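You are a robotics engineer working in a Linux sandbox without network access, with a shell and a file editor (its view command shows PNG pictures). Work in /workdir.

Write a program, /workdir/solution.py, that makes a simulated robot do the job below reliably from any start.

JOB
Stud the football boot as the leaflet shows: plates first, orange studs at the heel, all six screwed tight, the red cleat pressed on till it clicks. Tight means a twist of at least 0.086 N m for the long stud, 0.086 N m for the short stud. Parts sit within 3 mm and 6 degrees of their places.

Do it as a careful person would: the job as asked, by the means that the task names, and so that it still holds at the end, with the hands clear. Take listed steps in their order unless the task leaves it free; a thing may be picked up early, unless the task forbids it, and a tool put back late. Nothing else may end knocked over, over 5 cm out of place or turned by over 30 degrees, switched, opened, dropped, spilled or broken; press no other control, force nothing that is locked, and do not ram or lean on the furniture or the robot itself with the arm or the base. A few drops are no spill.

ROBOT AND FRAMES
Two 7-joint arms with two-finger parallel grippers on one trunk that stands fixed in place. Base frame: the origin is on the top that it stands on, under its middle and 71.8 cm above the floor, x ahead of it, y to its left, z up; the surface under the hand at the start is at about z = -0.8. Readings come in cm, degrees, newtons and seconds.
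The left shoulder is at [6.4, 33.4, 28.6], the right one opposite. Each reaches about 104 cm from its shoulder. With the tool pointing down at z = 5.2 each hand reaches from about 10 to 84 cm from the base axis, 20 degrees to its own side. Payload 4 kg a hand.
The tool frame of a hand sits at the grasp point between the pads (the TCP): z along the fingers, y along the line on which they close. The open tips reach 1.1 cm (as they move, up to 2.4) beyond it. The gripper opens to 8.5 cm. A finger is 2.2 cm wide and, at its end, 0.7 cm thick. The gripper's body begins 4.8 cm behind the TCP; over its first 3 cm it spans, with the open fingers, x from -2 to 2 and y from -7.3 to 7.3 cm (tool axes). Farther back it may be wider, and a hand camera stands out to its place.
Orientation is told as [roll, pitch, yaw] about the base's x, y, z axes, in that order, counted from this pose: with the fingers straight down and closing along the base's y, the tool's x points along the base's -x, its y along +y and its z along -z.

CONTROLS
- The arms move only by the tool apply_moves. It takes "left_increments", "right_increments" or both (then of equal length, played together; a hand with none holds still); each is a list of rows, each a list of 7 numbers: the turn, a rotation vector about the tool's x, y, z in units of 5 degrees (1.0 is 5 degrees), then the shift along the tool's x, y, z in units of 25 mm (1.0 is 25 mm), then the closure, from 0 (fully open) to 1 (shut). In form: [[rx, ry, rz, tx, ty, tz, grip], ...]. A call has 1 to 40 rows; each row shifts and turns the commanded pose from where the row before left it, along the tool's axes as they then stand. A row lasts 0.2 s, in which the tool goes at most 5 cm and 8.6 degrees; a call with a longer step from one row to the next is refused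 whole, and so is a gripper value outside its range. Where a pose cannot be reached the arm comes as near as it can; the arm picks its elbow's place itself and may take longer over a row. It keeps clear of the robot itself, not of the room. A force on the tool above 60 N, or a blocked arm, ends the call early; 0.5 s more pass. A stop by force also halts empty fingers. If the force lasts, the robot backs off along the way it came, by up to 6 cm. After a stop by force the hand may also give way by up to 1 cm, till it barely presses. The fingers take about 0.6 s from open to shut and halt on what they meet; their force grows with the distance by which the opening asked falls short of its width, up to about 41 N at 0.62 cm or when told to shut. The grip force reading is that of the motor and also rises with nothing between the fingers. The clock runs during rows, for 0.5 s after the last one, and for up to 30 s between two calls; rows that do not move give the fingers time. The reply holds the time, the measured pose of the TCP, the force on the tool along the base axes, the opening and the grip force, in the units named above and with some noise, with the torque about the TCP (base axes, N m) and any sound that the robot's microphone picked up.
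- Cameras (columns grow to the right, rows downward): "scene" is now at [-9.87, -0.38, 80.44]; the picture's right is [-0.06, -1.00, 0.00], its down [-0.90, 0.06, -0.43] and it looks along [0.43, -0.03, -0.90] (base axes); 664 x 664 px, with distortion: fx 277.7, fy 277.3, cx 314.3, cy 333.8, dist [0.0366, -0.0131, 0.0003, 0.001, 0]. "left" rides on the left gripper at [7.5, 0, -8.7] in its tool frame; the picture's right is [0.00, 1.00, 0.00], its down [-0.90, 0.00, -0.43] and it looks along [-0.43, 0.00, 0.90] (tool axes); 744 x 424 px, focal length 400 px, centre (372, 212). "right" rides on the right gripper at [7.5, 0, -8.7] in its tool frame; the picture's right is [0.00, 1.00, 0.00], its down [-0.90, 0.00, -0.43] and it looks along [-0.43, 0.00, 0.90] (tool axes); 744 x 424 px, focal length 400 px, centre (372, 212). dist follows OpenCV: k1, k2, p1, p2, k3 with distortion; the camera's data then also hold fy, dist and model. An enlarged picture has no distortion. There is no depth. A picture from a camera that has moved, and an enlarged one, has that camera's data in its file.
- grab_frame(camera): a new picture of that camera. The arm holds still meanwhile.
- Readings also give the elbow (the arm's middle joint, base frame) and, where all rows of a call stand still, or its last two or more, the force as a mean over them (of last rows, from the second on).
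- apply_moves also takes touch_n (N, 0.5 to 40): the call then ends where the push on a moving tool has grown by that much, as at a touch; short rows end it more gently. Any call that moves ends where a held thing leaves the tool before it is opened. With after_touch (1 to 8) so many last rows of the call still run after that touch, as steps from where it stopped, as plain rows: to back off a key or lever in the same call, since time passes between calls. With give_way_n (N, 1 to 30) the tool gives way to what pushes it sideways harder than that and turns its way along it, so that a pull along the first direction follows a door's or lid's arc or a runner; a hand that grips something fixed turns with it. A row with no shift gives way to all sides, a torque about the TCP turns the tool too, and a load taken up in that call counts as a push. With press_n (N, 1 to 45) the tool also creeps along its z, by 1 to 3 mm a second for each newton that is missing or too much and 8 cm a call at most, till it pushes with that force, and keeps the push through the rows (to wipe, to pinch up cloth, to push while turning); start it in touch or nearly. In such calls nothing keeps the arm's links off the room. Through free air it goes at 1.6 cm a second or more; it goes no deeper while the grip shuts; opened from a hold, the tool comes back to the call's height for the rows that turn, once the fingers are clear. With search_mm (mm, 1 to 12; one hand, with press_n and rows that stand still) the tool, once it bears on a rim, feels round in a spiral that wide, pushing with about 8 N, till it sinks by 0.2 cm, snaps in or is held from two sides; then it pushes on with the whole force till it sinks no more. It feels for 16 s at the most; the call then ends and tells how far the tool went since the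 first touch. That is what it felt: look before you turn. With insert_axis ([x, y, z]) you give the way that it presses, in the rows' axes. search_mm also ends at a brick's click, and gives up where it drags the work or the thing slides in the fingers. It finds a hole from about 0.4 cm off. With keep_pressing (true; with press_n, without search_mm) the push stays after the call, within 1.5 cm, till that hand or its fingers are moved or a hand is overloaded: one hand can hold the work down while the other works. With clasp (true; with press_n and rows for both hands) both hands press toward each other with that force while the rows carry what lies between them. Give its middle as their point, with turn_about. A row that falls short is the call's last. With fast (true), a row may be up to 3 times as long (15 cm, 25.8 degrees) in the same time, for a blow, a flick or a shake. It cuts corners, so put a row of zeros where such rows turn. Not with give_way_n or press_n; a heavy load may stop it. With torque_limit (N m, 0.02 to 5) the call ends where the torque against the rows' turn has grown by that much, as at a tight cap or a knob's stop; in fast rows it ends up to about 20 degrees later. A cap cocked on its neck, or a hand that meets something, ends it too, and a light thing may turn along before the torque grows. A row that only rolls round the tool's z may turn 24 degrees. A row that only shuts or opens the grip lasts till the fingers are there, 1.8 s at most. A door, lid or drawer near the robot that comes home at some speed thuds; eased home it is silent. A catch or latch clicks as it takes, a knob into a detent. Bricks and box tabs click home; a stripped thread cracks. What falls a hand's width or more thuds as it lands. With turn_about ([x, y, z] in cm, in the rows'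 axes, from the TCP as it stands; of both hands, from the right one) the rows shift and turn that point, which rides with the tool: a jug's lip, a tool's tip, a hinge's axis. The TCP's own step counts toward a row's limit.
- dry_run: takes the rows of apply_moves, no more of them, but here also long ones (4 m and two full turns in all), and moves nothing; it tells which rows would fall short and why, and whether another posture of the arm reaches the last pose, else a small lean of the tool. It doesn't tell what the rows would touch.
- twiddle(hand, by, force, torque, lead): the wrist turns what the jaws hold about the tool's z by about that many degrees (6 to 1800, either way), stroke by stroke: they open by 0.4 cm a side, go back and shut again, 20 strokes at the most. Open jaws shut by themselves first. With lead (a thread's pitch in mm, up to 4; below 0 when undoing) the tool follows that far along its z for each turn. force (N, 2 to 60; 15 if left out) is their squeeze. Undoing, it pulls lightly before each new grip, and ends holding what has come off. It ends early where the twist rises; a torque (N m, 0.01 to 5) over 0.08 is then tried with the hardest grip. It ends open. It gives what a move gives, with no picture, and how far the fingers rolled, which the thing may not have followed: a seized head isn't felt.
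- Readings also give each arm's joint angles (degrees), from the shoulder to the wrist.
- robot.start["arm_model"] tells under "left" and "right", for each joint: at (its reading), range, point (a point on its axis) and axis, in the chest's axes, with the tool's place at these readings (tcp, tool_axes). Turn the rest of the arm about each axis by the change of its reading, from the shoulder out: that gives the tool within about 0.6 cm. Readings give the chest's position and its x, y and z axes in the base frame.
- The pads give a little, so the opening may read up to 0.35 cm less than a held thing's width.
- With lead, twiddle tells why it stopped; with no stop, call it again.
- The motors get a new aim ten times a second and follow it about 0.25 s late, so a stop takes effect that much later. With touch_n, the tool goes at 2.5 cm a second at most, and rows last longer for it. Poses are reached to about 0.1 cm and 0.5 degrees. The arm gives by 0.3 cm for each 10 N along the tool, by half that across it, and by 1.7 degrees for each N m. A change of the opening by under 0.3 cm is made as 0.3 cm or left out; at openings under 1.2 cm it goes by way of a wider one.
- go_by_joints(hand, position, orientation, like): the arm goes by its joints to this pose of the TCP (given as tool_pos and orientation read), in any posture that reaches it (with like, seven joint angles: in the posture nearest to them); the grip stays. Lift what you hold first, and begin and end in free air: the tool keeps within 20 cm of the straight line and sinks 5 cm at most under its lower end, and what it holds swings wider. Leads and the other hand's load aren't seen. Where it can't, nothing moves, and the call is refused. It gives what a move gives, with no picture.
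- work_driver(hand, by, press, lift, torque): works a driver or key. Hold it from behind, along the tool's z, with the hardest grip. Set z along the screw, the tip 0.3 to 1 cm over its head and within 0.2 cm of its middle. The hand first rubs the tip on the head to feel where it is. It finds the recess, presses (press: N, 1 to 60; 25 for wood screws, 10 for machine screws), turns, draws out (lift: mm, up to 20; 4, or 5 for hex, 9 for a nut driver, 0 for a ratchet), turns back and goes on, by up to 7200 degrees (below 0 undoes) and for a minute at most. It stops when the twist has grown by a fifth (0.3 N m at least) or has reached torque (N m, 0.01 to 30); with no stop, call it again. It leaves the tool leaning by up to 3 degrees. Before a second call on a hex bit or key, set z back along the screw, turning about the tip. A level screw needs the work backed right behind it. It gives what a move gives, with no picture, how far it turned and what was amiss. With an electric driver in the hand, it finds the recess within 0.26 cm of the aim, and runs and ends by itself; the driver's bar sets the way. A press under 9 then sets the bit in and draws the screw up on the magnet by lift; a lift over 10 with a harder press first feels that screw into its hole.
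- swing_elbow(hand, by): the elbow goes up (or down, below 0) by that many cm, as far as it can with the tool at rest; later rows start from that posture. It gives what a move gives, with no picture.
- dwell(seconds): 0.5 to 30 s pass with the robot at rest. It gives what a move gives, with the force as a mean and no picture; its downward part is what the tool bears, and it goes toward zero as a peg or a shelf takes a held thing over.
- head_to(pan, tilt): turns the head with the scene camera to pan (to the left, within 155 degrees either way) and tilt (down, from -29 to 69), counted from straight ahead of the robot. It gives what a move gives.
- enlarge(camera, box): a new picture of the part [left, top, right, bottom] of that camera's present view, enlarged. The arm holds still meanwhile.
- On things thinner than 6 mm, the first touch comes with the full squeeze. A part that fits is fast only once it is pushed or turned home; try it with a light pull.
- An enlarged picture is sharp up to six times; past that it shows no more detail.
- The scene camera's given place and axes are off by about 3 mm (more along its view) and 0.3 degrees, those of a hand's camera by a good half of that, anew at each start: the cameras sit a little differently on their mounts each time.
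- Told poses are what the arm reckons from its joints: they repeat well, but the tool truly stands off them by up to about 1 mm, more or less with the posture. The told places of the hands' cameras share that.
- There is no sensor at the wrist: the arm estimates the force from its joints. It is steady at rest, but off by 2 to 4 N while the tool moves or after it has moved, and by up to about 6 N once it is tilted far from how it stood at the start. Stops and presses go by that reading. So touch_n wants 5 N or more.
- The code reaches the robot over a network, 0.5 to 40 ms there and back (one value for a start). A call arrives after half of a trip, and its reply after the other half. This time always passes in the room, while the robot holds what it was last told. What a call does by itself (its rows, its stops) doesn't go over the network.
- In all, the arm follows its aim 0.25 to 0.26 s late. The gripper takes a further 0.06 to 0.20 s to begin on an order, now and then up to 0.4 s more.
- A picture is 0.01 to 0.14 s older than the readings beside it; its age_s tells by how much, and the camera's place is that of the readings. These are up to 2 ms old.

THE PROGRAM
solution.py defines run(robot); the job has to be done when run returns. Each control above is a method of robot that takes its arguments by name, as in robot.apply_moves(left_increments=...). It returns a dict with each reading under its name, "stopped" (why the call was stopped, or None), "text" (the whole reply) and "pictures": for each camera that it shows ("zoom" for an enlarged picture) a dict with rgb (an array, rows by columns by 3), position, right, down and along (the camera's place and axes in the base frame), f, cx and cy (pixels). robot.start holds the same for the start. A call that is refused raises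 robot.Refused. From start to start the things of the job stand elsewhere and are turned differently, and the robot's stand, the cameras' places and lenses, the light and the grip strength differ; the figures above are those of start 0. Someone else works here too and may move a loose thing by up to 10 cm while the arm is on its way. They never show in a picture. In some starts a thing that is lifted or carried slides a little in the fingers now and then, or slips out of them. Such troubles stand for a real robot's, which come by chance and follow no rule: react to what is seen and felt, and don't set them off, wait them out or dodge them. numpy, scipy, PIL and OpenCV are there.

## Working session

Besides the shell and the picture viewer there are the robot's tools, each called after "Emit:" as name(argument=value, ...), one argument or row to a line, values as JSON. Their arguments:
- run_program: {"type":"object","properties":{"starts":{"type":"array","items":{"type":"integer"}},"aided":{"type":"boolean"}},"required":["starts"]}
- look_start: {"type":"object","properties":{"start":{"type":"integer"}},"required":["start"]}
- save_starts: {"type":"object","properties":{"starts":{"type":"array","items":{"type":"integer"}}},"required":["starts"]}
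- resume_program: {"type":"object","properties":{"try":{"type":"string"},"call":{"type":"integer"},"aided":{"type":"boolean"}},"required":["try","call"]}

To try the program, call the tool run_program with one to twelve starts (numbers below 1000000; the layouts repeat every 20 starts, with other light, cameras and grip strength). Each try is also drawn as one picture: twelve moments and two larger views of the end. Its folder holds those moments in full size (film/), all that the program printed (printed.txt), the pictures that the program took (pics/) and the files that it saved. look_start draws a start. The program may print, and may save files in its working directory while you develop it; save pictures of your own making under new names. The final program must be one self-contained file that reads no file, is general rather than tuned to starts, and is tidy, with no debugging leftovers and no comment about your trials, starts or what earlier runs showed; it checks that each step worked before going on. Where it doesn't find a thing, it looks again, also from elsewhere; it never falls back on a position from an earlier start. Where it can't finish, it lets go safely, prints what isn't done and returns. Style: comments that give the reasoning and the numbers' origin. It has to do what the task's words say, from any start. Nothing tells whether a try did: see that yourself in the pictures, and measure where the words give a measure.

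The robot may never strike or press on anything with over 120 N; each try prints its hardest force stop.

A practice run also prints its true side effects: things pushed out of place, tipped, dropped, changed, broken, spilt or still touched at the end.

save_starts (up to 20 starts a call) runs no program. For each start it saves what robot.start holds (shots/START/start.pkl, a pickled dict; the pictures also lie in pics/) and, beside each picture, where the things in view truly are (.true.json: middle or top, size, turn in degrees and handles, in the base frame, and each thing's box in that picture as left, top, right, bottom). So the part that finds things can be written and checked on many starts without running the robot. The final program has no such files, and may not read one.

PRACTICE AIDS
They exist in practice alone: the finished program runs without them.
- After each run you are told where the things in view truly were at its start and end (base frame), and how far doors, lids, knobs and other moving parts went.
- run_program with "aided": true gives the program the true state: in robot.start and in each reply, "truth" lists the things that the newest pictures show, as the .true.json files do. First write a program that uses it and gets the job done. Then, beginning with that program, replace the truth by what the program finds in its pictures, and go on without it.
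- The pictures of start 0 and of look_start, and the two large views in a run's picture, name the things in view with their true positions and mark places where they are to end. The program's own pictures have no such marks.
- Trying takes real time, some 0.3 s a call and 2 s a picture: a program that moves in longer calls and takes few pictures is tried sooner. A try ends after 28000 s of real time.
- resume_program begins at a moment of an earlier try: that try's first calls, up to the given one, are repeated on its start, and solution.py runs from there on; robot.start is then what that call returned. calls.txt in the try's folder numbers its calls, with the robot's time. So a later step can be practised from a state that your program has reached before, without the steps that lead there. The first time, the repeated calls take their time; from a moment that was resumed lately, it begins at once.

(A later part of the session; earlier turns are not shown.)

View /workdir/pics/a.png

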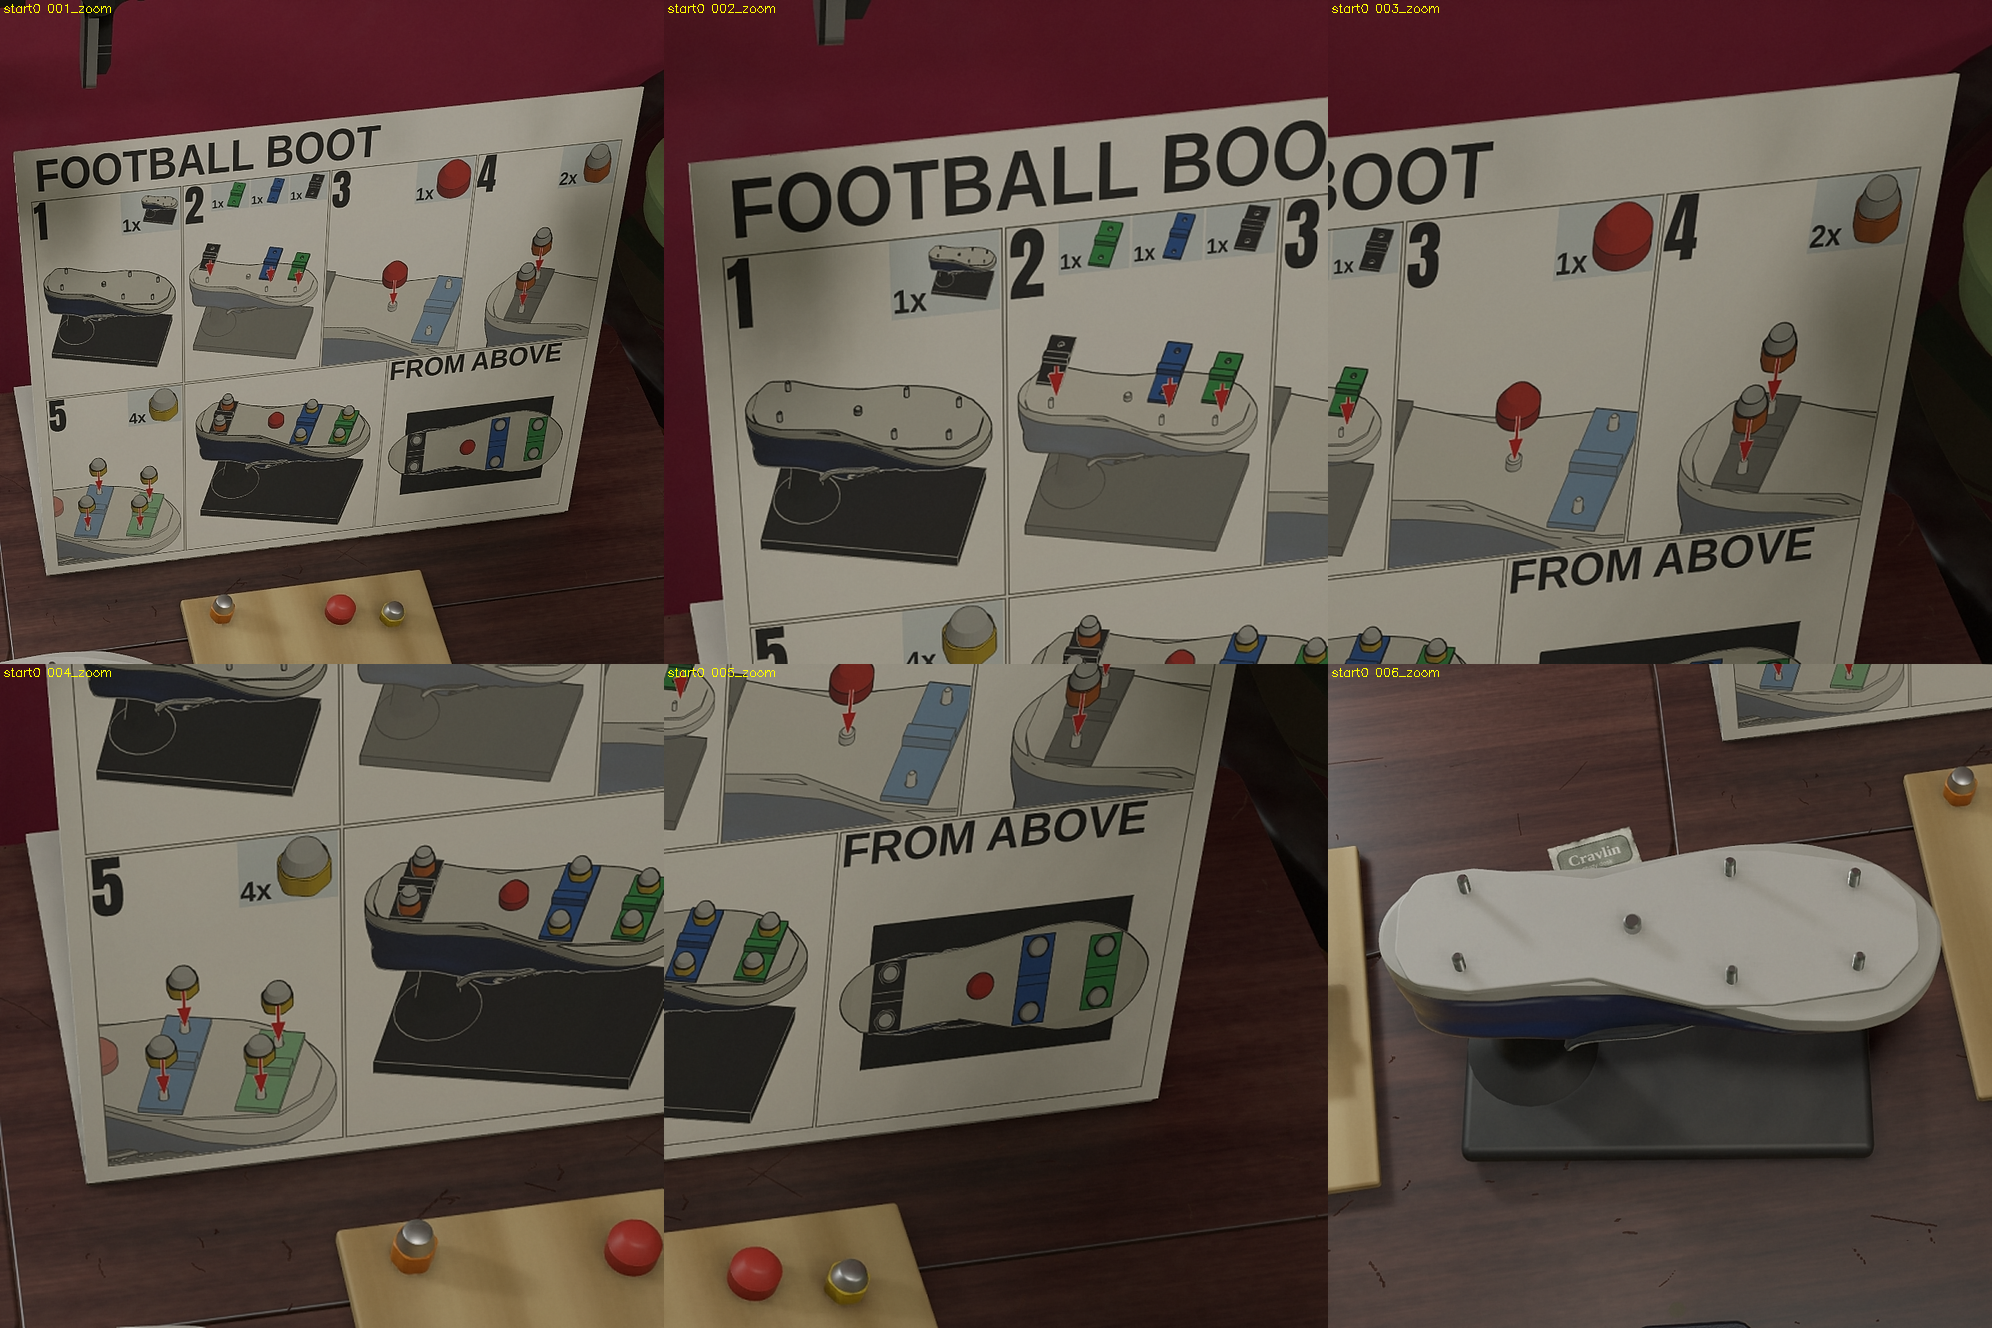

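View /workdir/pics/b.png

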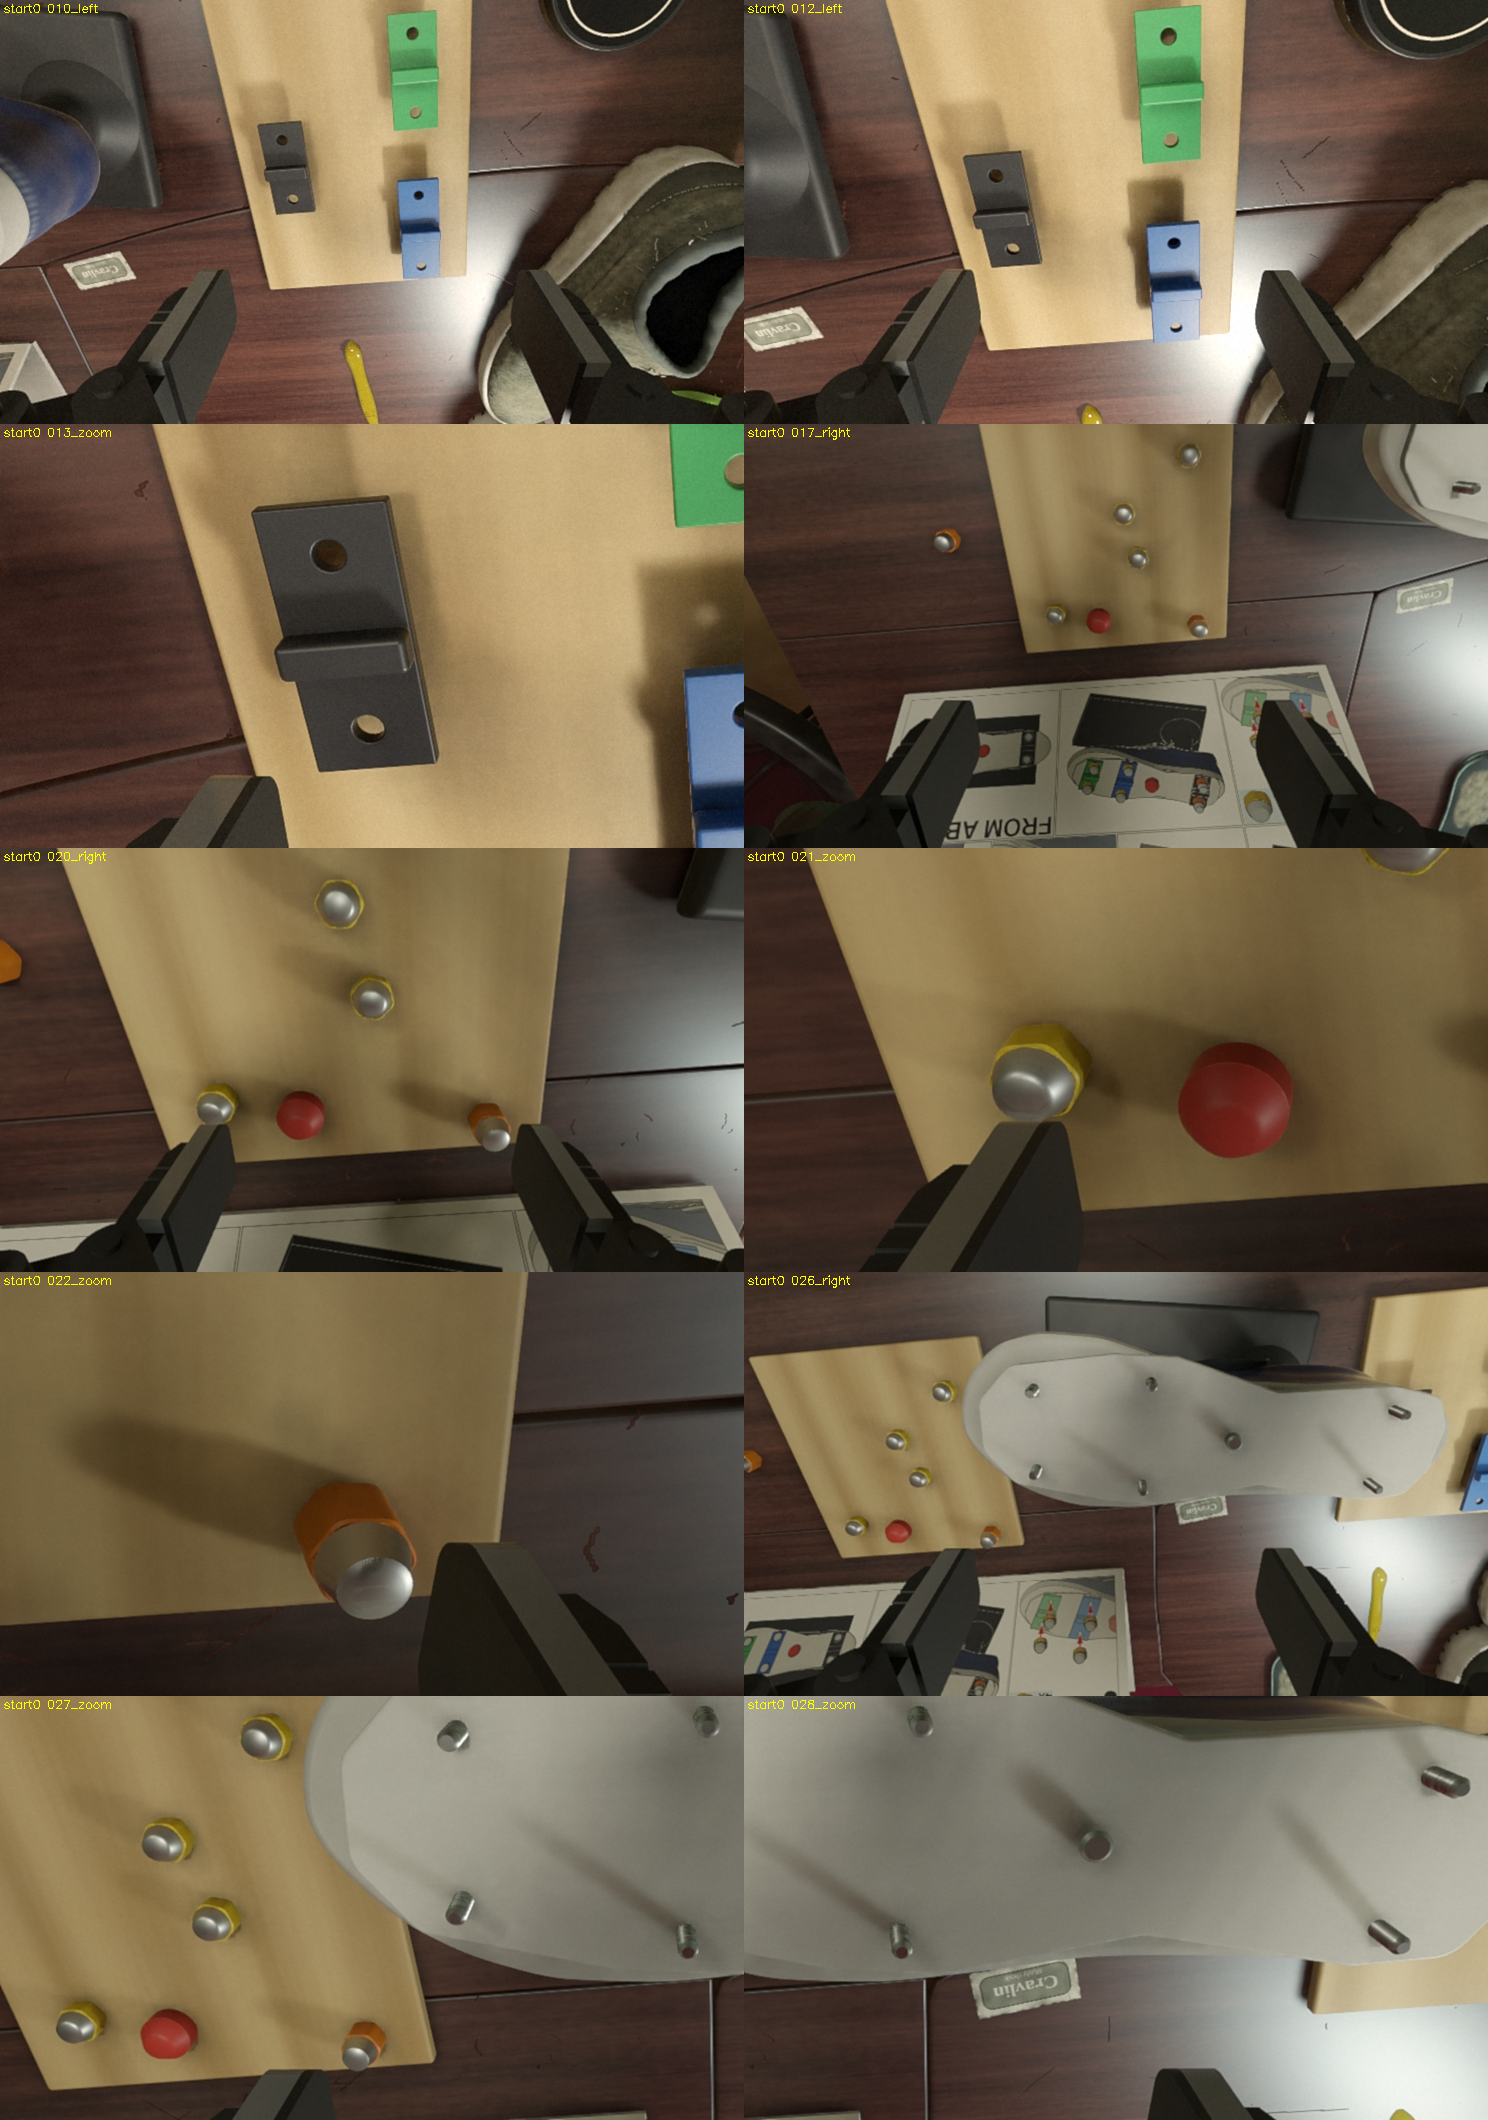

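Emit:
save_starts(
  starts=[21,24,31,34,38,39,59,79,1019,20,54,58],
)

```text
shots/21: start.pkl, pics/000_scene.true.json, pics/000_right.true.json, pics/000_left.true.json
shots/24: start.pkl, pics/000_scene.true.json, pics/000_right.true.json, pics/000_left.true.json
shots/31: start.pkl, pics/000_scene.true.json, pics/000_right.true.json, pics/000_left.true.json
shots/34: start.pkl, pics/000_scene.true.json, pics/000_right.true.json, pics/000_left.true.json
shots/38: start.pkl, pics/000_scene.true.json, pics/000_right.true.json, pics/000_left.true.json
shots/39: start.pkl, pics/000_scene.true.json, pics/000_right.true.json, pics/000_left.true.json
shots/59: start.pkl, pics/000_scene.true.json, pics/000_right.true.json, pics/000_left.true.json
shots/79: start.pkl, pics/000_scene.true.json, pics/000_right.true.json, pics/000_left.true.json
shots/1019: start.pkl, pics/000_scene.true.json, pics/000_right.true.json, pics/000_left.true.json
shots/20: start.pkl, pics/000_scene.true.json, pics/000_right.true.json, pics/000_left.true.json
shots/54: start.pkl, pics/000_scene.true.json, pics/000_right.true.json, pics/000_left.true.json
shots/58: start.pkl, pics/000_scene.true.json, pics/000_right.true.json, pics/000_left.true.json
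```

```bash
cd /workdir; python3 -c "
import json,pickle
for s in [20,21,24,31,34,54,38,58,39,59,79,1019]:
    t=json.load(open(f'shots/{s}/pics/000_scene.true.json'))['things']
    d=pickle.load(open(f'shots/{s}/start.pkl','rb'))
    print('==',s,d['left_tool_pos'],d['right_tool_pos'],d['head pan, tilt'],d['pictures']['scene']['f'],d['pictures']['left']['f'],d['pictures']['left']['rgb'].shape,d['pictures']['scene']['rgb'].shape,[int(p['rgb'].mean()) for p in d['pictures'].values()])
    for x in t:
        if x['name'] in('football boot',) or (x['name'] in('long stud','short stud','centre cleat') and x['tilt']!=0): print('  ',x['name'],x['centre'],x['yaw'],x['tilt'],x['foot_top_z'])
"
```

```text
== 20 [45.64, 6.29, 36.31] [45.05, -43.62, 35.87] [-9.5, 64.8] 277.1 399.8 (424, 744, 3) (664, 664, 3) [105, 67, 103]
   football boot [24.5, 0.4, 7.4] -93.0 0 [-0.7, 15.5]
== 21 [36.77, 8.2, 33.15] [51.66, -42.75, 31.27] [-3.7, 59.7] 285.8 399.8 (424, 744, 3) (664, 664, 3) [82, 67, 85]
   football boot [23.5, 3.1, 7.8] -85.0 0 [-0.3, 15.9]
   short stud [38.5, -31.7, 0.5] 170.0 90 [-0.6, 1.7]
== 24 [45.77, 4.66, 38.84] [34.42, -30.48, 35.04] [0.0, 59.9] 287.7 399.8 (424, 744, 3) (664, 664, 3) [90, 87, 92]
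   football boot [27.2, 3.9, 7.5] -96.0 0 [-0.5, 15.6]
   short stud [38.4, -26.1, 0.3] -87.0 90 [-0.9, 1.5]
== 31 [36.32, 9.88, 35.24] [40.26, -22.19, 35.52] [5.7, 61.4] 322.1 399.8 (424, 744, 3) (664, 664, 3) [85, 78, 102]
   football boot [26.0, 7.2, 7.4] -97.0 0 [-0.7, 15.5]
   long stud [19.4, -30.8, 0.1] -74.0 90 [-1.0, 1.3]
   long stud [39.9, -10.5, 0.1] -88.0 90 [-1.0, 1.3]
== 34 [53.62, 8.78, 31.31] [39.41, -23.73, 32.53] [-5.4, 63.5] 326.0 399.8 (424, 744, 3) (664, 664, 3) [102, 81, 106]
   football boot [28.2, 5.2, 7.8] -91.0 0 [-0.3, 15.8]
   short stud [38.8, -29.9, 0.8] -19.0 35 [-0.5, 2.1]
== 54 [44.63, 10.98, 32.1] [30.21, -22.47, 41.2] [-1.5, 62.1] 302.0 399.8 (424, 744, 3) (664, 664, 3) [95, 101, 96]
   football boot [28.2, 5.2, 7.2] -91.0 0 [-0.9, 15.3]
   short stud [38.8, -29.9, 0.2] -19.0 35 [-1.1, 1.5]
== 38 [45.36, 7.65, 40.81] [39.08, -24.51, 30.61] [-2.9, 55.0] 284.3 399.8 (424, 744, 3) (664, 664, 3) [89, 88, 85]
   football boot [26.3, 7.1, 7.1] -90.0 0 [-0.9, 15.2]
   centre cleat [38.7, -19.2, 0.3] 169.0 33 [-1.0, 1.7]
== 58 [53.67, 8.47, 34.25] [44.51, -31.23, 31.21] [8.6, 67.8] 336.6 399.8 (424, 744, 3) (664, 664, 3) [89, 89, 114]
   football boot [26.3, 7.1, 8.0] -90.0 0 [-0.1, 16.0]
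   centre cleat [38.8, -19.2, 1.2] 169.0 33 [-0.2, 2.5]
== 39 [35.94, 11.08, 41.29] [39.46, -23.64, 36.42] [-7.9, 64.8] 270.7 399.8 (424, 744, 3) (664, 664, 3) [87, 89, 99]
   football boot [25.3, 6.0, 7.3] -88.0 0 [-0.8, 15.4]
   long stud [21.2, -28.6, 0.0] 16.0 90 [-1.1, 1.2]
   long stud [39.8, -10.5, 0.0] 99.0 90 [-1.1, 1.2]
   short stud [36.8, -30.0, 0.0] 66.0 180 [-0.8, 0.7]
   centre cleat [41.0, -16.0, 0.2] -96.0 148 [-1.2, 1.5]
== 59 [36.43, 9.43, 41.61] [40.38, -21.95, 36.43] [6.0, 68.8] 279.4 399.8 (424, 744, 3) (664, 664, 3) [76, 93, 104]
   football boot [25.3, 5.9, 7.6] -88.0 0 [-0.5, 15.7]
   long stud [21.2, -28.7, 0.4] 16.0 90 [-0.8, 1.5]
   long stud [39.8, -10.5, 0.4] 99.0 90 [-0.8, 1.5]
   short stud [36.8, -30.0, 0.3] 66.0 180 [-0.5, 1.0]
   centre cleat [41.0, -16.0, 0.5] -96.0 148 [-0.9, 1.8]
== 79 [36.03, 10.71, 37.65] [44.72, -30.91, 37.37] [11.9, 68.8] 290.2 399.8 (424, 744, 3) (664, 664, 3) [81, 71, 93]
   football boot [25.3, 5.9, 7.5] -88.0 0 [-0.6, 15.6]
   long stud [21.2, -28.7, 0.3] 16.0 90 [-0.9, 1.5]
   long stud [39.8, -10.5, 0.3] 99.0 90 [-0.9, 1.5]
   short stud [36.8, -30.0, 0.2] 66.0 180 [-0.6, 0.9]
   centre cleat [41.0, -16.0, 0.4] -96.0 148 [-1.0, 1.8]
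== 1019 [36.03, 10.73, 41.17] [38.94, -24.54, 37.57] [0.1, 61.0] 317.4 399.8 (424, 744, 3) (664, 664, 3) [79, 84, 94]
   football boot [25.3, 6.0, 7.2] -88.0 0 [-0.9, 15.3]
   long stud [21.2, -28.6, -0.1] 16.0 90 [-1.2, 1.1]
   long stud [39.8, -10.5, -0.1] 99.0 90 [-1.2, 1.1]
   short stud [36.8, -30.0, -0.1] 66.0 180 [-0.9, 0.6]
   centre cleat [41.0, -16.0, 0.1] -96.0 148 [-1.3, 1.4]
```

```bash
cd /workdir; cat > t1.py <<'E'
import pickle,numpy as np,glob,cv2
from scipy.spatial.transform import Rotation as Rot
R0=np.diag([-1.,1,-1])
np.set_printoptions(precision=4,suppress=True,linewidth=200)
A=[];ims=[]
for f in sorted(glob.glob('shots/*/start.pkl')):
    d=pickle.load(open(f,'rb'))
    for h in('left','right'):
        R=np.array(d['arm_model'][h]['tool_axes']).T
        p=d['pictures'][h]
        A.append(np.r_[R.T@(p['position']-d[h+'_tool_pos']),R.T@p['along'],R.T@p['right']])
    ims.append(d['pictures']['left']['rgb'][255:345,170:580])
A=np.array(A);print(A.mean(0),A.std(0))
cv2.imwrite('pics/a.png',np.vstack([np.hstack(ims[i:i+3]) for i in range(0,21,3)])[...,::-1])
for s in(0,5,7):
    d=pickle.load(open(f'shots/{s}/start.pkl','rb'));print(d['chest position'],d['arm_model']['right']['point'][:2])
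E
python3 t1.py
```

```text
[ 7.531   0.0333 -8.7633 -0.43   -0.0001  0.9029  0.0001  1.      0.0001] [0.0427 0.0443 0.0565 0.0007 0.0009 0.0003 0.0008 0.     0.0008]
[0.0, 0.01, 28.6] [[6.0, -33.0, -12.83], [6.25, -33.48, 0.0]]
[0.0, -0.0, 28.58] [[6.0, -33.0, -12.83], [6.49, -32.78, 0.0]]
[-0.0, 0.02, 28.58] [[6.0, -33.0, -12.83], [6.52, -32.85, 0.0]]
```

View /workdir/pics/a.png

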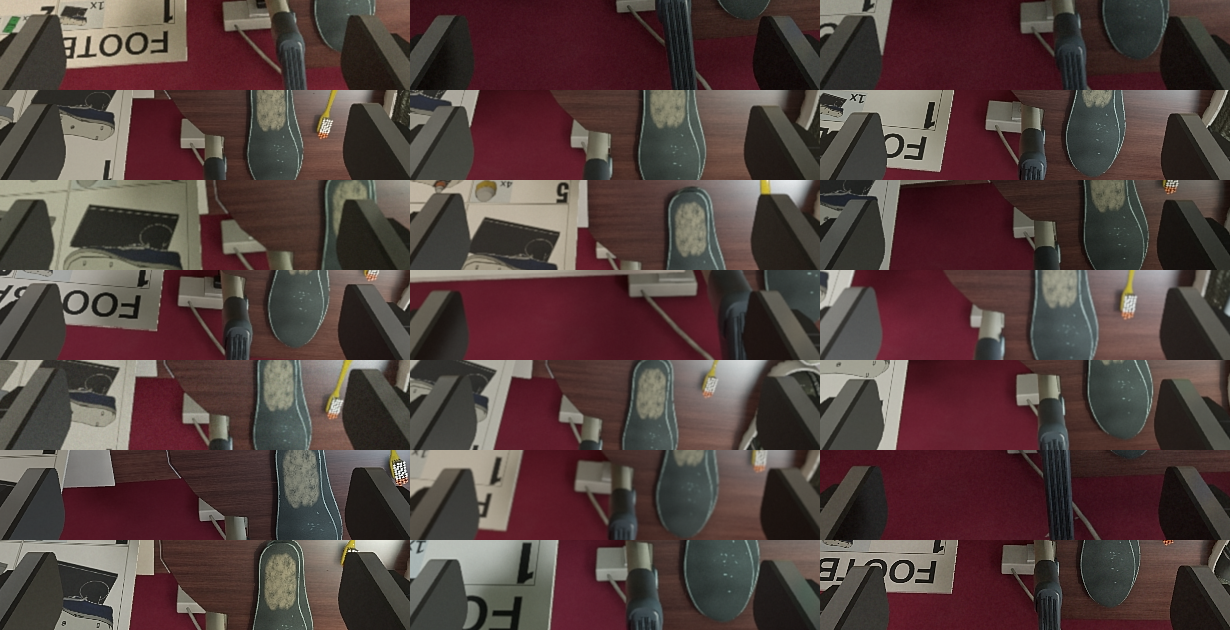

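```bash
mkdir -p /workdir/src; cd /workdir; cat > src/a_base.py <<'E'
import itertools

import cv2
import numpy as np
from scipy import ndimage
from scipy.optimize import least_squares
from scipy.spatial.transform import Rotation

UP = np.array([0.0, 0.0, 1.0])
FINGERS_DOWN = np.diag([-1.0, 1.0, -1.0])


class Trouble(Exception):
    """A step did not work; the message says which."""


# ---------------------------------------------------------------- geometry

def unit(v):
    v = np.asarray(v, float)
    return v / np.linalg.norm(v, axis=-1, keepdims=True)


def turn(axis, degrees):
    return Rotation.from_rotvec(unit(axis) * np.radians(degrees)).as_matrix()


def turn_by(vector):
    """Rotation matrix of a rotation vector in degrees."""
    return cv2.Rodrigues(np.radians(np.asarray(vector, float)))[0]


def turn_between(a, b):
    """Rotation vector (degrees, in a's axes) that takes the axes a to the axes b."""
    return np.degrees(Rotation.from_matrix(a.T @ b).as_rotvec())


def level(heading):
    return np.array([np.cos(np.radians(heading)), np.sin(np.radians(heading)), 0.0])


def heading_of(v):
    return float(np.degrees(np.arctan2(v[1], v[0])))


def wrap(angle, period=360.0):
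    return (angle + period / 2) % period - period / 2


def down(yaw):
    """Tool axes with the fingers straight down; the camera looks toward heading yaw."""
    return turn(UP, yaw) @ FINGERS_DOWN


def at_height(p, z):
    return np.array([p[0], p[1], z])


# ---------------------------------------------------------------- the arms

class Chain:
    """Kinematics of one arm, from robot.start["arm_model"]."""

    def __init__(self, model, chest):
        self.zero = np.array(model["at"], float)
        self.low, self.high = np.array(model["range"], float).T
        self.points = np.array(model["point"], float) + chest
        self.axes = unit(model["axis"])
        self.tcp = np.array(model["tcp"], float) + chest
        self.tool = np.array(model["tool_axes"], float).T

    def forward(self, q):
        """TCP, tool axes, and each joint's point and axis at the angles q."""
        R, t = np.eye(3), np.zeros(3)
        points, axes = np.empty((7, 3)), np.empty((7, 3))
        for i in range(7):
            points[i], axes[i] = R @ self.points[i] + t, R @ self.axes[i]
            step = turn_by(axes[i] * (q[i] - self.zero[i]))
            R, t = step @ R, step @ (t - points[i]) + points[i]
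        return R @ self.tcp + t, R @ self.tool, points, axes

    def solve(self, p, R, seed, swivel=0.0):
        """Angles that reach the pose with the third joint at swivel, or None.

        With the third joint at 0 the elbow stands straight above the line from
        shoulder to wrist, well clear of the head's pole and of the table.
        """
        q = np.array(seed, float)
        q[2] = swivel
        free = [0, 1, 3, 4, 5, 6]
        for _ in range(60):
            tcp, tool, points, axes = self.forward(q)
            miss = np.r_[(p - tcp) / 30, cv2.Rodrigues(R @ tool.T)[0].ravel()]
            if np.abs(miss).max() < 1e-3:
                q = wrap(q)
                return q
            J = np.vstack([np.cross(axes, tcp - points).T / 30, axes.T])[:, free]
            step = np.degrees(np.linalg.solve(J.T @ J + 1e-4 * np.eye(6), J.T @ miss))
            q[free] += step * min(1.0, 25 / np.abs(step).max())
        return None

    def slack(self, q):
        """Degrees to the nearest joint limit."""
        return float(min((q - self.low).min(), (self.high - q).min()))

    def posture(self, p, R):
        """An elbow-up posture for the pose with room to the joint limits, or None."""
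        wrist = p - R[:, 2] * np.linalg.norm(self.tcp - self.points[5])
        base = heading_of(wrist - self.points[0]) * self.axes[0][2]
        best, best_worth = None, -np.inf
        seed = [base, 15, 0, 110, 10, 55, 0]
        for swivel in (0, 20, -20, 40, -40):
            q = self.solve(p, R, seed, swivel)
            if q is None:
                continue
            if swivel == 0:
                seed = q
            flipped = wrap(q * [1, 1, 1, 1, 1, -1, 1] + [0, 0, 0, 0, 180, 0, 180])
            for option in (q, flipped):
                worth = min(self.slack(option), 12) - abs(swivel) / 8 - abs(option[4]) / 100
                if self.slack(option) > 1 and worth > best_worth:
                    best, best_worth = option, worth
            if best_worth > 9:
                break
        return best
E
cat > src/x_hand0.py <<'E'
import pickle
class Hand:
    def __init__(self, robot, name):
        self.robot, self.name = robot, name
        self.chain = Chain(robot.start["arm_model"][name], np.array(robot.start["chest position"]))
        self.take(robot.start); self.aim_p, self.aim_R = self.p, self.R; self.closure=0.0
    def take(self, r):
        n=self.name; self.reply=r
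        self.p=np.array(r[n+"_tool_pos"]); self.R=Rotation.from_euler("xyz",r[n+"_orientation"],degrees=True).as_matrix()@FINGERS_DOWN
        self.q=np.array(r[n+"_joint angles"]); self.gap=r[n+"_finger_gap"]; self.force=np.array(r[n+"_force"])
        return r
    def show(self,tag=''):
        r=self.reply;n=self.name
        extra=[l for l in r['text'].split('\n') if not l.startswith(('left_','right_','chest','head','clock'))]
        print(tag,r['clock'],n,r[n+'_tool_pos'],r[n+'_orientation'],'F',r[n+'_force'],'T',r[n+'_wrist_torque'],'gap',self.gap,r[n+'_gripper_force'],'q',r[n+'_joint angles'],r['stopped'],extra)
    def move(self,p=None,R=None,closure=None,step=3.0,rest=2,**kw):
        p=self.aim_p if p is None else np.array(p,float); R=self.aim_R if R is None else R
        if closure is not None: self.closure=closure
        rv=turn_between(self.aim_R,R); n=int(max(np.linalg.norm(p-self.aim_p)/step,np.linalg.norm(rv)/8))+1
        rows=[];A=self.aim_R
        for i in range(n):
            rows.append([*(rv/n/5),*(A.T@(p-self.aim_p)/n/2.5),self.closure]);A=A@turn_by(rv/n)
        rows+=[[0]*6+[self.closure]]*rest
        r=self.take(self.robot.apply_moves(**{self.name+'_increments':[[float(x) for x in row] for row in rows]},**kw))
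        self.aim_p,self.aim_R=(self.p,self.R) if r['stopped'] or kw else (p,R)
        self.show('move '+str(np.round(p,2)))
        return r
    def travel(self,p,R):
        p=np.array(p,float);q=self.chain.posture(p,R)
        rpy=Rotation.from_matrix(R@FINGERS_DOWN).as_euler('xyz',degrees=True)
        self.take(self.robot.go_by_joints(hand=self.name,position=p.tolist(),orientation=rpy.tolist(),like=q.tolist()))
        self.aim_p,self.aim_R=p,R
        self.show('travel '+str(np.round(p,2))+str(np.round(q)))
LOG=[]
def snap(h,tag,box=None,cam=None):
    cam=cam or h.name
    r=h.robot.grab_frame(camera=cam) if box is None else h.robot.enlarge(camera=cam,box=box)
    pic=list(r['pictures'].values())[0]
    LOG.append(dict(tag=tag,hand=h.name,pic=pic,p=h.p,R=h.R,aim_p=h.aim_p,aim_R=h.aim_R,gap=h.gap,truth=r.get('truth')))
    return r
def dump(robot): pickle.dump(dict(start=robot.start,log=LOG),open('log.pkl','wb'))
def truth(robot,name): return [t for t in robot.start['truth'] if t['name']==name]
E
cat > src/x_run1.py <<'E'
def run(robot):
  try:
    L,Rh=Hand(robot,'left'),Hand(robot,'right')
    b=truth(robot,'football boot')[0]; c=np.array(b['centre']); top=b['foot_top_z'][1]; by=b['yaw']+90
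    L.travel([32,33,30],down(30))
    # hand shape
    cam=robot.start['pictures']['scene']['position']; P=np.array([25,8,45.]); v=unit((P-cam)*[1,0,1]); z=np.array([0,1.,0])
    for k,y in enumerate((v,np.cross(z,v))):
        R=np.c_[np.cross(y,z),y,z]
        Rh.travel(P,R)
        for g in ((0.75,) if k==0 else (0,0.65,0.8)):
            Rh.move(closure=g,rest=5); snap(Rh,'shape',[230,190,450,330],'scene')
    Rh.travel(at_height(c,top+12),down(by))
    for g in (0.1,0.3,0.5,0.6,0.7,0.8,0.85,0.9,1,0.9,0.8,0.7,0): Rh.move(closure=g,rest=4)
    for yaw,h in((0,8),(-90,12),(-180,8),(-250,12)):
        Rh.travel(at_height(c,top+h),down(by+yaw)); Rh.move(rest=3); r=snap(Rh,'boot'); print(r['text'],r.keys())
    for s in (-8.5,0,7):
      for yaw in (0,-90,-180):
        Rh.travel(at_height(c+level(by-90)*s+level(by+yaw)*1.5,top+3),down(by+yaw)); Rh.move(rest=3); snap(Rh,'bootz',[186,106,558,318])
    Rh.travel(at_height(c,top+5),down(by));
    for g in (1,0.8,0.65): Rh.move(closure=g,rest=5); snap(Rh,'fingers',[279,200,465,306])
    Rh.travel([32,-25,25],down(-20)); Rh.move(closure=0,rest=4)
    for t in (truth(robot,'long stud')[0],truth(robot,'short stud')[0],truth(robot,'centre cleat')[0]):
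        p=np.array(t['centre'])
        for yaw,lean in ((-20,-15),(-20,30),(-60,30)):
            R=down(yaw)@turn([0,1,0],-lean)
            try:
                Rh.travel(p-R@(np.array([7.5,0,-8.7])+18*np.array([-.43,0,.903])),R); Rh.move(rest=3); snap(Rh,t['name'],[300,171,444,253])
            except Exception as e: print('fail',repr(e))
    Rh.travel([32,-33,30],down(-30))
    for t in ('black','blue','green'):
        p=np.array(truth(robot,t+' stud plate')[0]['centre'])
        for yaw,lean in ((-50,-10),(-90,15),(20,0)):
            R=down(yaw)@turn([0,1,0],-lean)
            try:
                L.travel(p-R@(np.array([7.5,0,-8.7])+26*np.array([-.43,0,.903])),R); L.move(rest=3); snap(L,t,[260,148,484,276])
            except Exception as e: print('fail',repr(e))
  finally: dump(robot)
E
cat src/a_base.py src/x_hand0.py src/x_run1.py > solution.py
```

```text
(no output)
```

Emit:
run_program(
  starts=[0],
  aided=true,
)

```text
start 0: the program ran to its end; ended at 325 s after 113 calls; force stops 0; side effects: none; picture: runs/004_start0/film.png
truly, at the start (base frame, cm): football boot middle [24.5, 0.4, 7.2], turned -93.0 degrees; black stud plate middle [27.9, 19.7, 1.7], turned -85.0 degrees; blue stud plate middle [32.1, 28.2, 1.7], turned -85.0 degrees; green stud plate middle [22.2, 27.3, 1.7], turned -85.0 degrees; long stud middle [31.8, -38.3, 0.2], turned -147.0 degrees; long stud middle [39.3, -16.7, 1.0], turned 30.0 degrees; short stud middle [29.4, -23.5, 0.7], turned 149.0 degrees; short stud middle [38.2, -29.5, 0.7], turned -85.0 degrees; short stud middle [25.2, -18.6, 0.7], turned -85.0 degrees; short stud middle [33.1, -22.3, 0.7], turned -43.0 degrees; centre cleat middle [38.9, -25.7, 0.8], turned 40.0 degrees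; football boot leaflet middle [55.2, -23.8, 12.4], turned -85.0 degrees; sticker middle [37.0, 4.0, -0.8], turned -75.0 degrees
truly, at the end (base frame, cm): football boot middle [25.6, 1.7, 7.2], turned -88.0 degrees; black stud plate middle [27.9, 19.7, 1.7], turned -85.0 degrees; blue stud plate middle [32.1, 28.2, 1.7], turned -85.0 degrees; green stud plate middle [22.2, 27.3, 1.7], turned -85.0 degrees; long stud middle [31.8, -38.3, 0.2], turned -147.0 degrees; long stud middle [39.3, -16.7, 1.0], turned 30.0 degrees; short stud middle [29.4, -23.5, 0.7], turned 149.0 degrees; short stud middle [38.2, -29.5, 0.7], turned -85.0 degrees; short stud middle [25.2, -18.6, 0.7], turned -85.0 degrees; short stud middle [33.1, -22.3, 0.7], turned -43.0 degrees; centre cleat middle [38.9, -25.7, 0.8], turned 40.0 degrees; black tin lid middle [17.3, 37.7, 0.8], turned -88.0 degrees; black polish tin middle [17.3, 37.7, 0.1], turned -88.0 degrees; stud plate board middle [27.5, 23.7, 0.2], turned -85.0 degrees; right trainer middle [38.7, 41.2, 3.9], turned -24.0 degrees; sponge middle [28.3, 56.6, 0.8]
truly, parts that move: lamp head turns from 0 (shut) to 30 (open) degrees: 0.1 at the start, 0.1 to 0.1 on the way, 0.1 at the end; right desk drawer slides from 0 (shut) to 260 (open) mm: 0 at the start, 0 to 0 on the way, 0 at the end
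out the tool's z of: [50.0, -300.0]"]
travel [31.42 29.01 16.89][  15.   11.    0.  125.    7.   53. -150.] 278.9 left [31.41, 29.08, 16.94] [-0.1, 9.9, -49.9] F [0.4, 0.3, -0.4] T [-0.03, 0.06, -0.08] gap 8.53 0.1 q [17.8, 10.8, 3.1, 124.8, 6.3, 52.7, -149.0] None []
move [31.42 29.01 16.89] 280.3 left [31.41, 29.06, 16.94] [-0.1, 9.9, -50.0] F [0.3, 0.4, -0.4] T [-0.04, 0.04, -0.08] gap 8.53 0.0 q [17.8, 10.8, 3.1, 124.8, 6.3, 52.7, -149.0] None ["left joints allow a turn about the tool's z of: [360.0, -30.0]"]
travel [32.1  35.58 15.02][-22.  12.   0. 130. -20.  45. -53.] 285.9 left [32.09, 35.61, 15.01] [-0.1, -14.8, -90.0] F [-0.3, 1.5, 0.5] T [-0.25, 0.03, -0.04] gap 8.53 0.1 q [-20.4, 12.0, 2.0, 130.0, -19.8, 45.5, -52.7] None []
move [32.1  35.58 15.02] 287.3 left [32.09, 35.6, 15.01] [-0.1, -14.7, -90.0] F [-0.2, 1.5, 0.4] T [-0.27, 0.04, -0.04] gap 8.53 0.2 q [-20.4, 12.0, 2.0, 130.0, -19.8, 45.5, -52.7] None ["left joints allow a turn about the tool's z of: [350.0, -130.0]"]
travel [28.64 26.94 16.48][ 15.   3.   0. 135.  -0.  42. 145.] 298.0 left [28.67, 26.94, 16.52] [-0.2, 0.1, 20.0] F [-0.6, 1.0, -0.7] T [-0.08, 0.0, -0.14] gap 8.53 0.1 q [9.7, 3.1, -4.9, 134.4, 0.1, 42.5, 145.3] None []
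move [28.64 26.94 16.48] 299.3 left [28.67, 26.94, 16.51] [-0.2, 0.1, 20.1] F [-0.5, 1.2, -0.6] T [-0.11, 0.01, -0.14] gap 8.53 0.1 q [9.7, 3.1, -4.9, 134.4, 0.1, 42.5, 145.3] None ["left joints allow a turn about the tool's z of: [30.0, -320.0]"]
travel [21.52 28.11 16.89][  25.   -0.    0.  138.    5.   51. -159.] 315.3 left [21.47, 28.12, 16.85] [0.0, 10.0, -50.0] F [0.3, -0.2, -0.5] T [0.11, 0.08, -0.07] gap 8.53 0.0 q [20.7, -0.1, -4.4, 137.9, 5.4, 51.3, -158.8] None []
move [21.52 28.11 16.89] 316.7 left [21.48, 28.12, 16.85] [0.0, 10.0, -50.0] F [0.3, -0.2, -0.4] T [0.1, 0.06, -0.07] gap 8.53 0.0 q [20.7, 0.0, -4.4, 137.9, 5.4, 51.3, -158.8] None ["left joints allow a turn about the tool's z of: [330.0, -10.0]"]
travel [22.2  34.68 15.02][-31.   1.   0. 144. -18.  44. -44.] 323.2 left [22.25, 34.7, 15.02] [-0.3, -14.7, -89.7] F [-0.3, 1.9, -0.3] T [-0.18, 0.09, -0.09] gap 8.53 0.0 q [-8.2, 0.5, 23.0, 144.4, -18.2, 44.5, -45.0] None []
move [22.2  34.68 15.02] 324.5 left [22.24, 34.69, 15.02] [-0.3, -14.7, -89.7] F [-0.4, 1.9, -0.3] T [-0.17, 0.08, -0.09] gap 8.53 0.1 q [-8.2, 0.5, 23.0, 144.4, -18.2, 44.5, -45.0] None ["left joints allow a turn about the tool's z of: [220.0, -130.0]"]
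fail AttributeError("'NoneType' object has no attribute 'tolist'")
```

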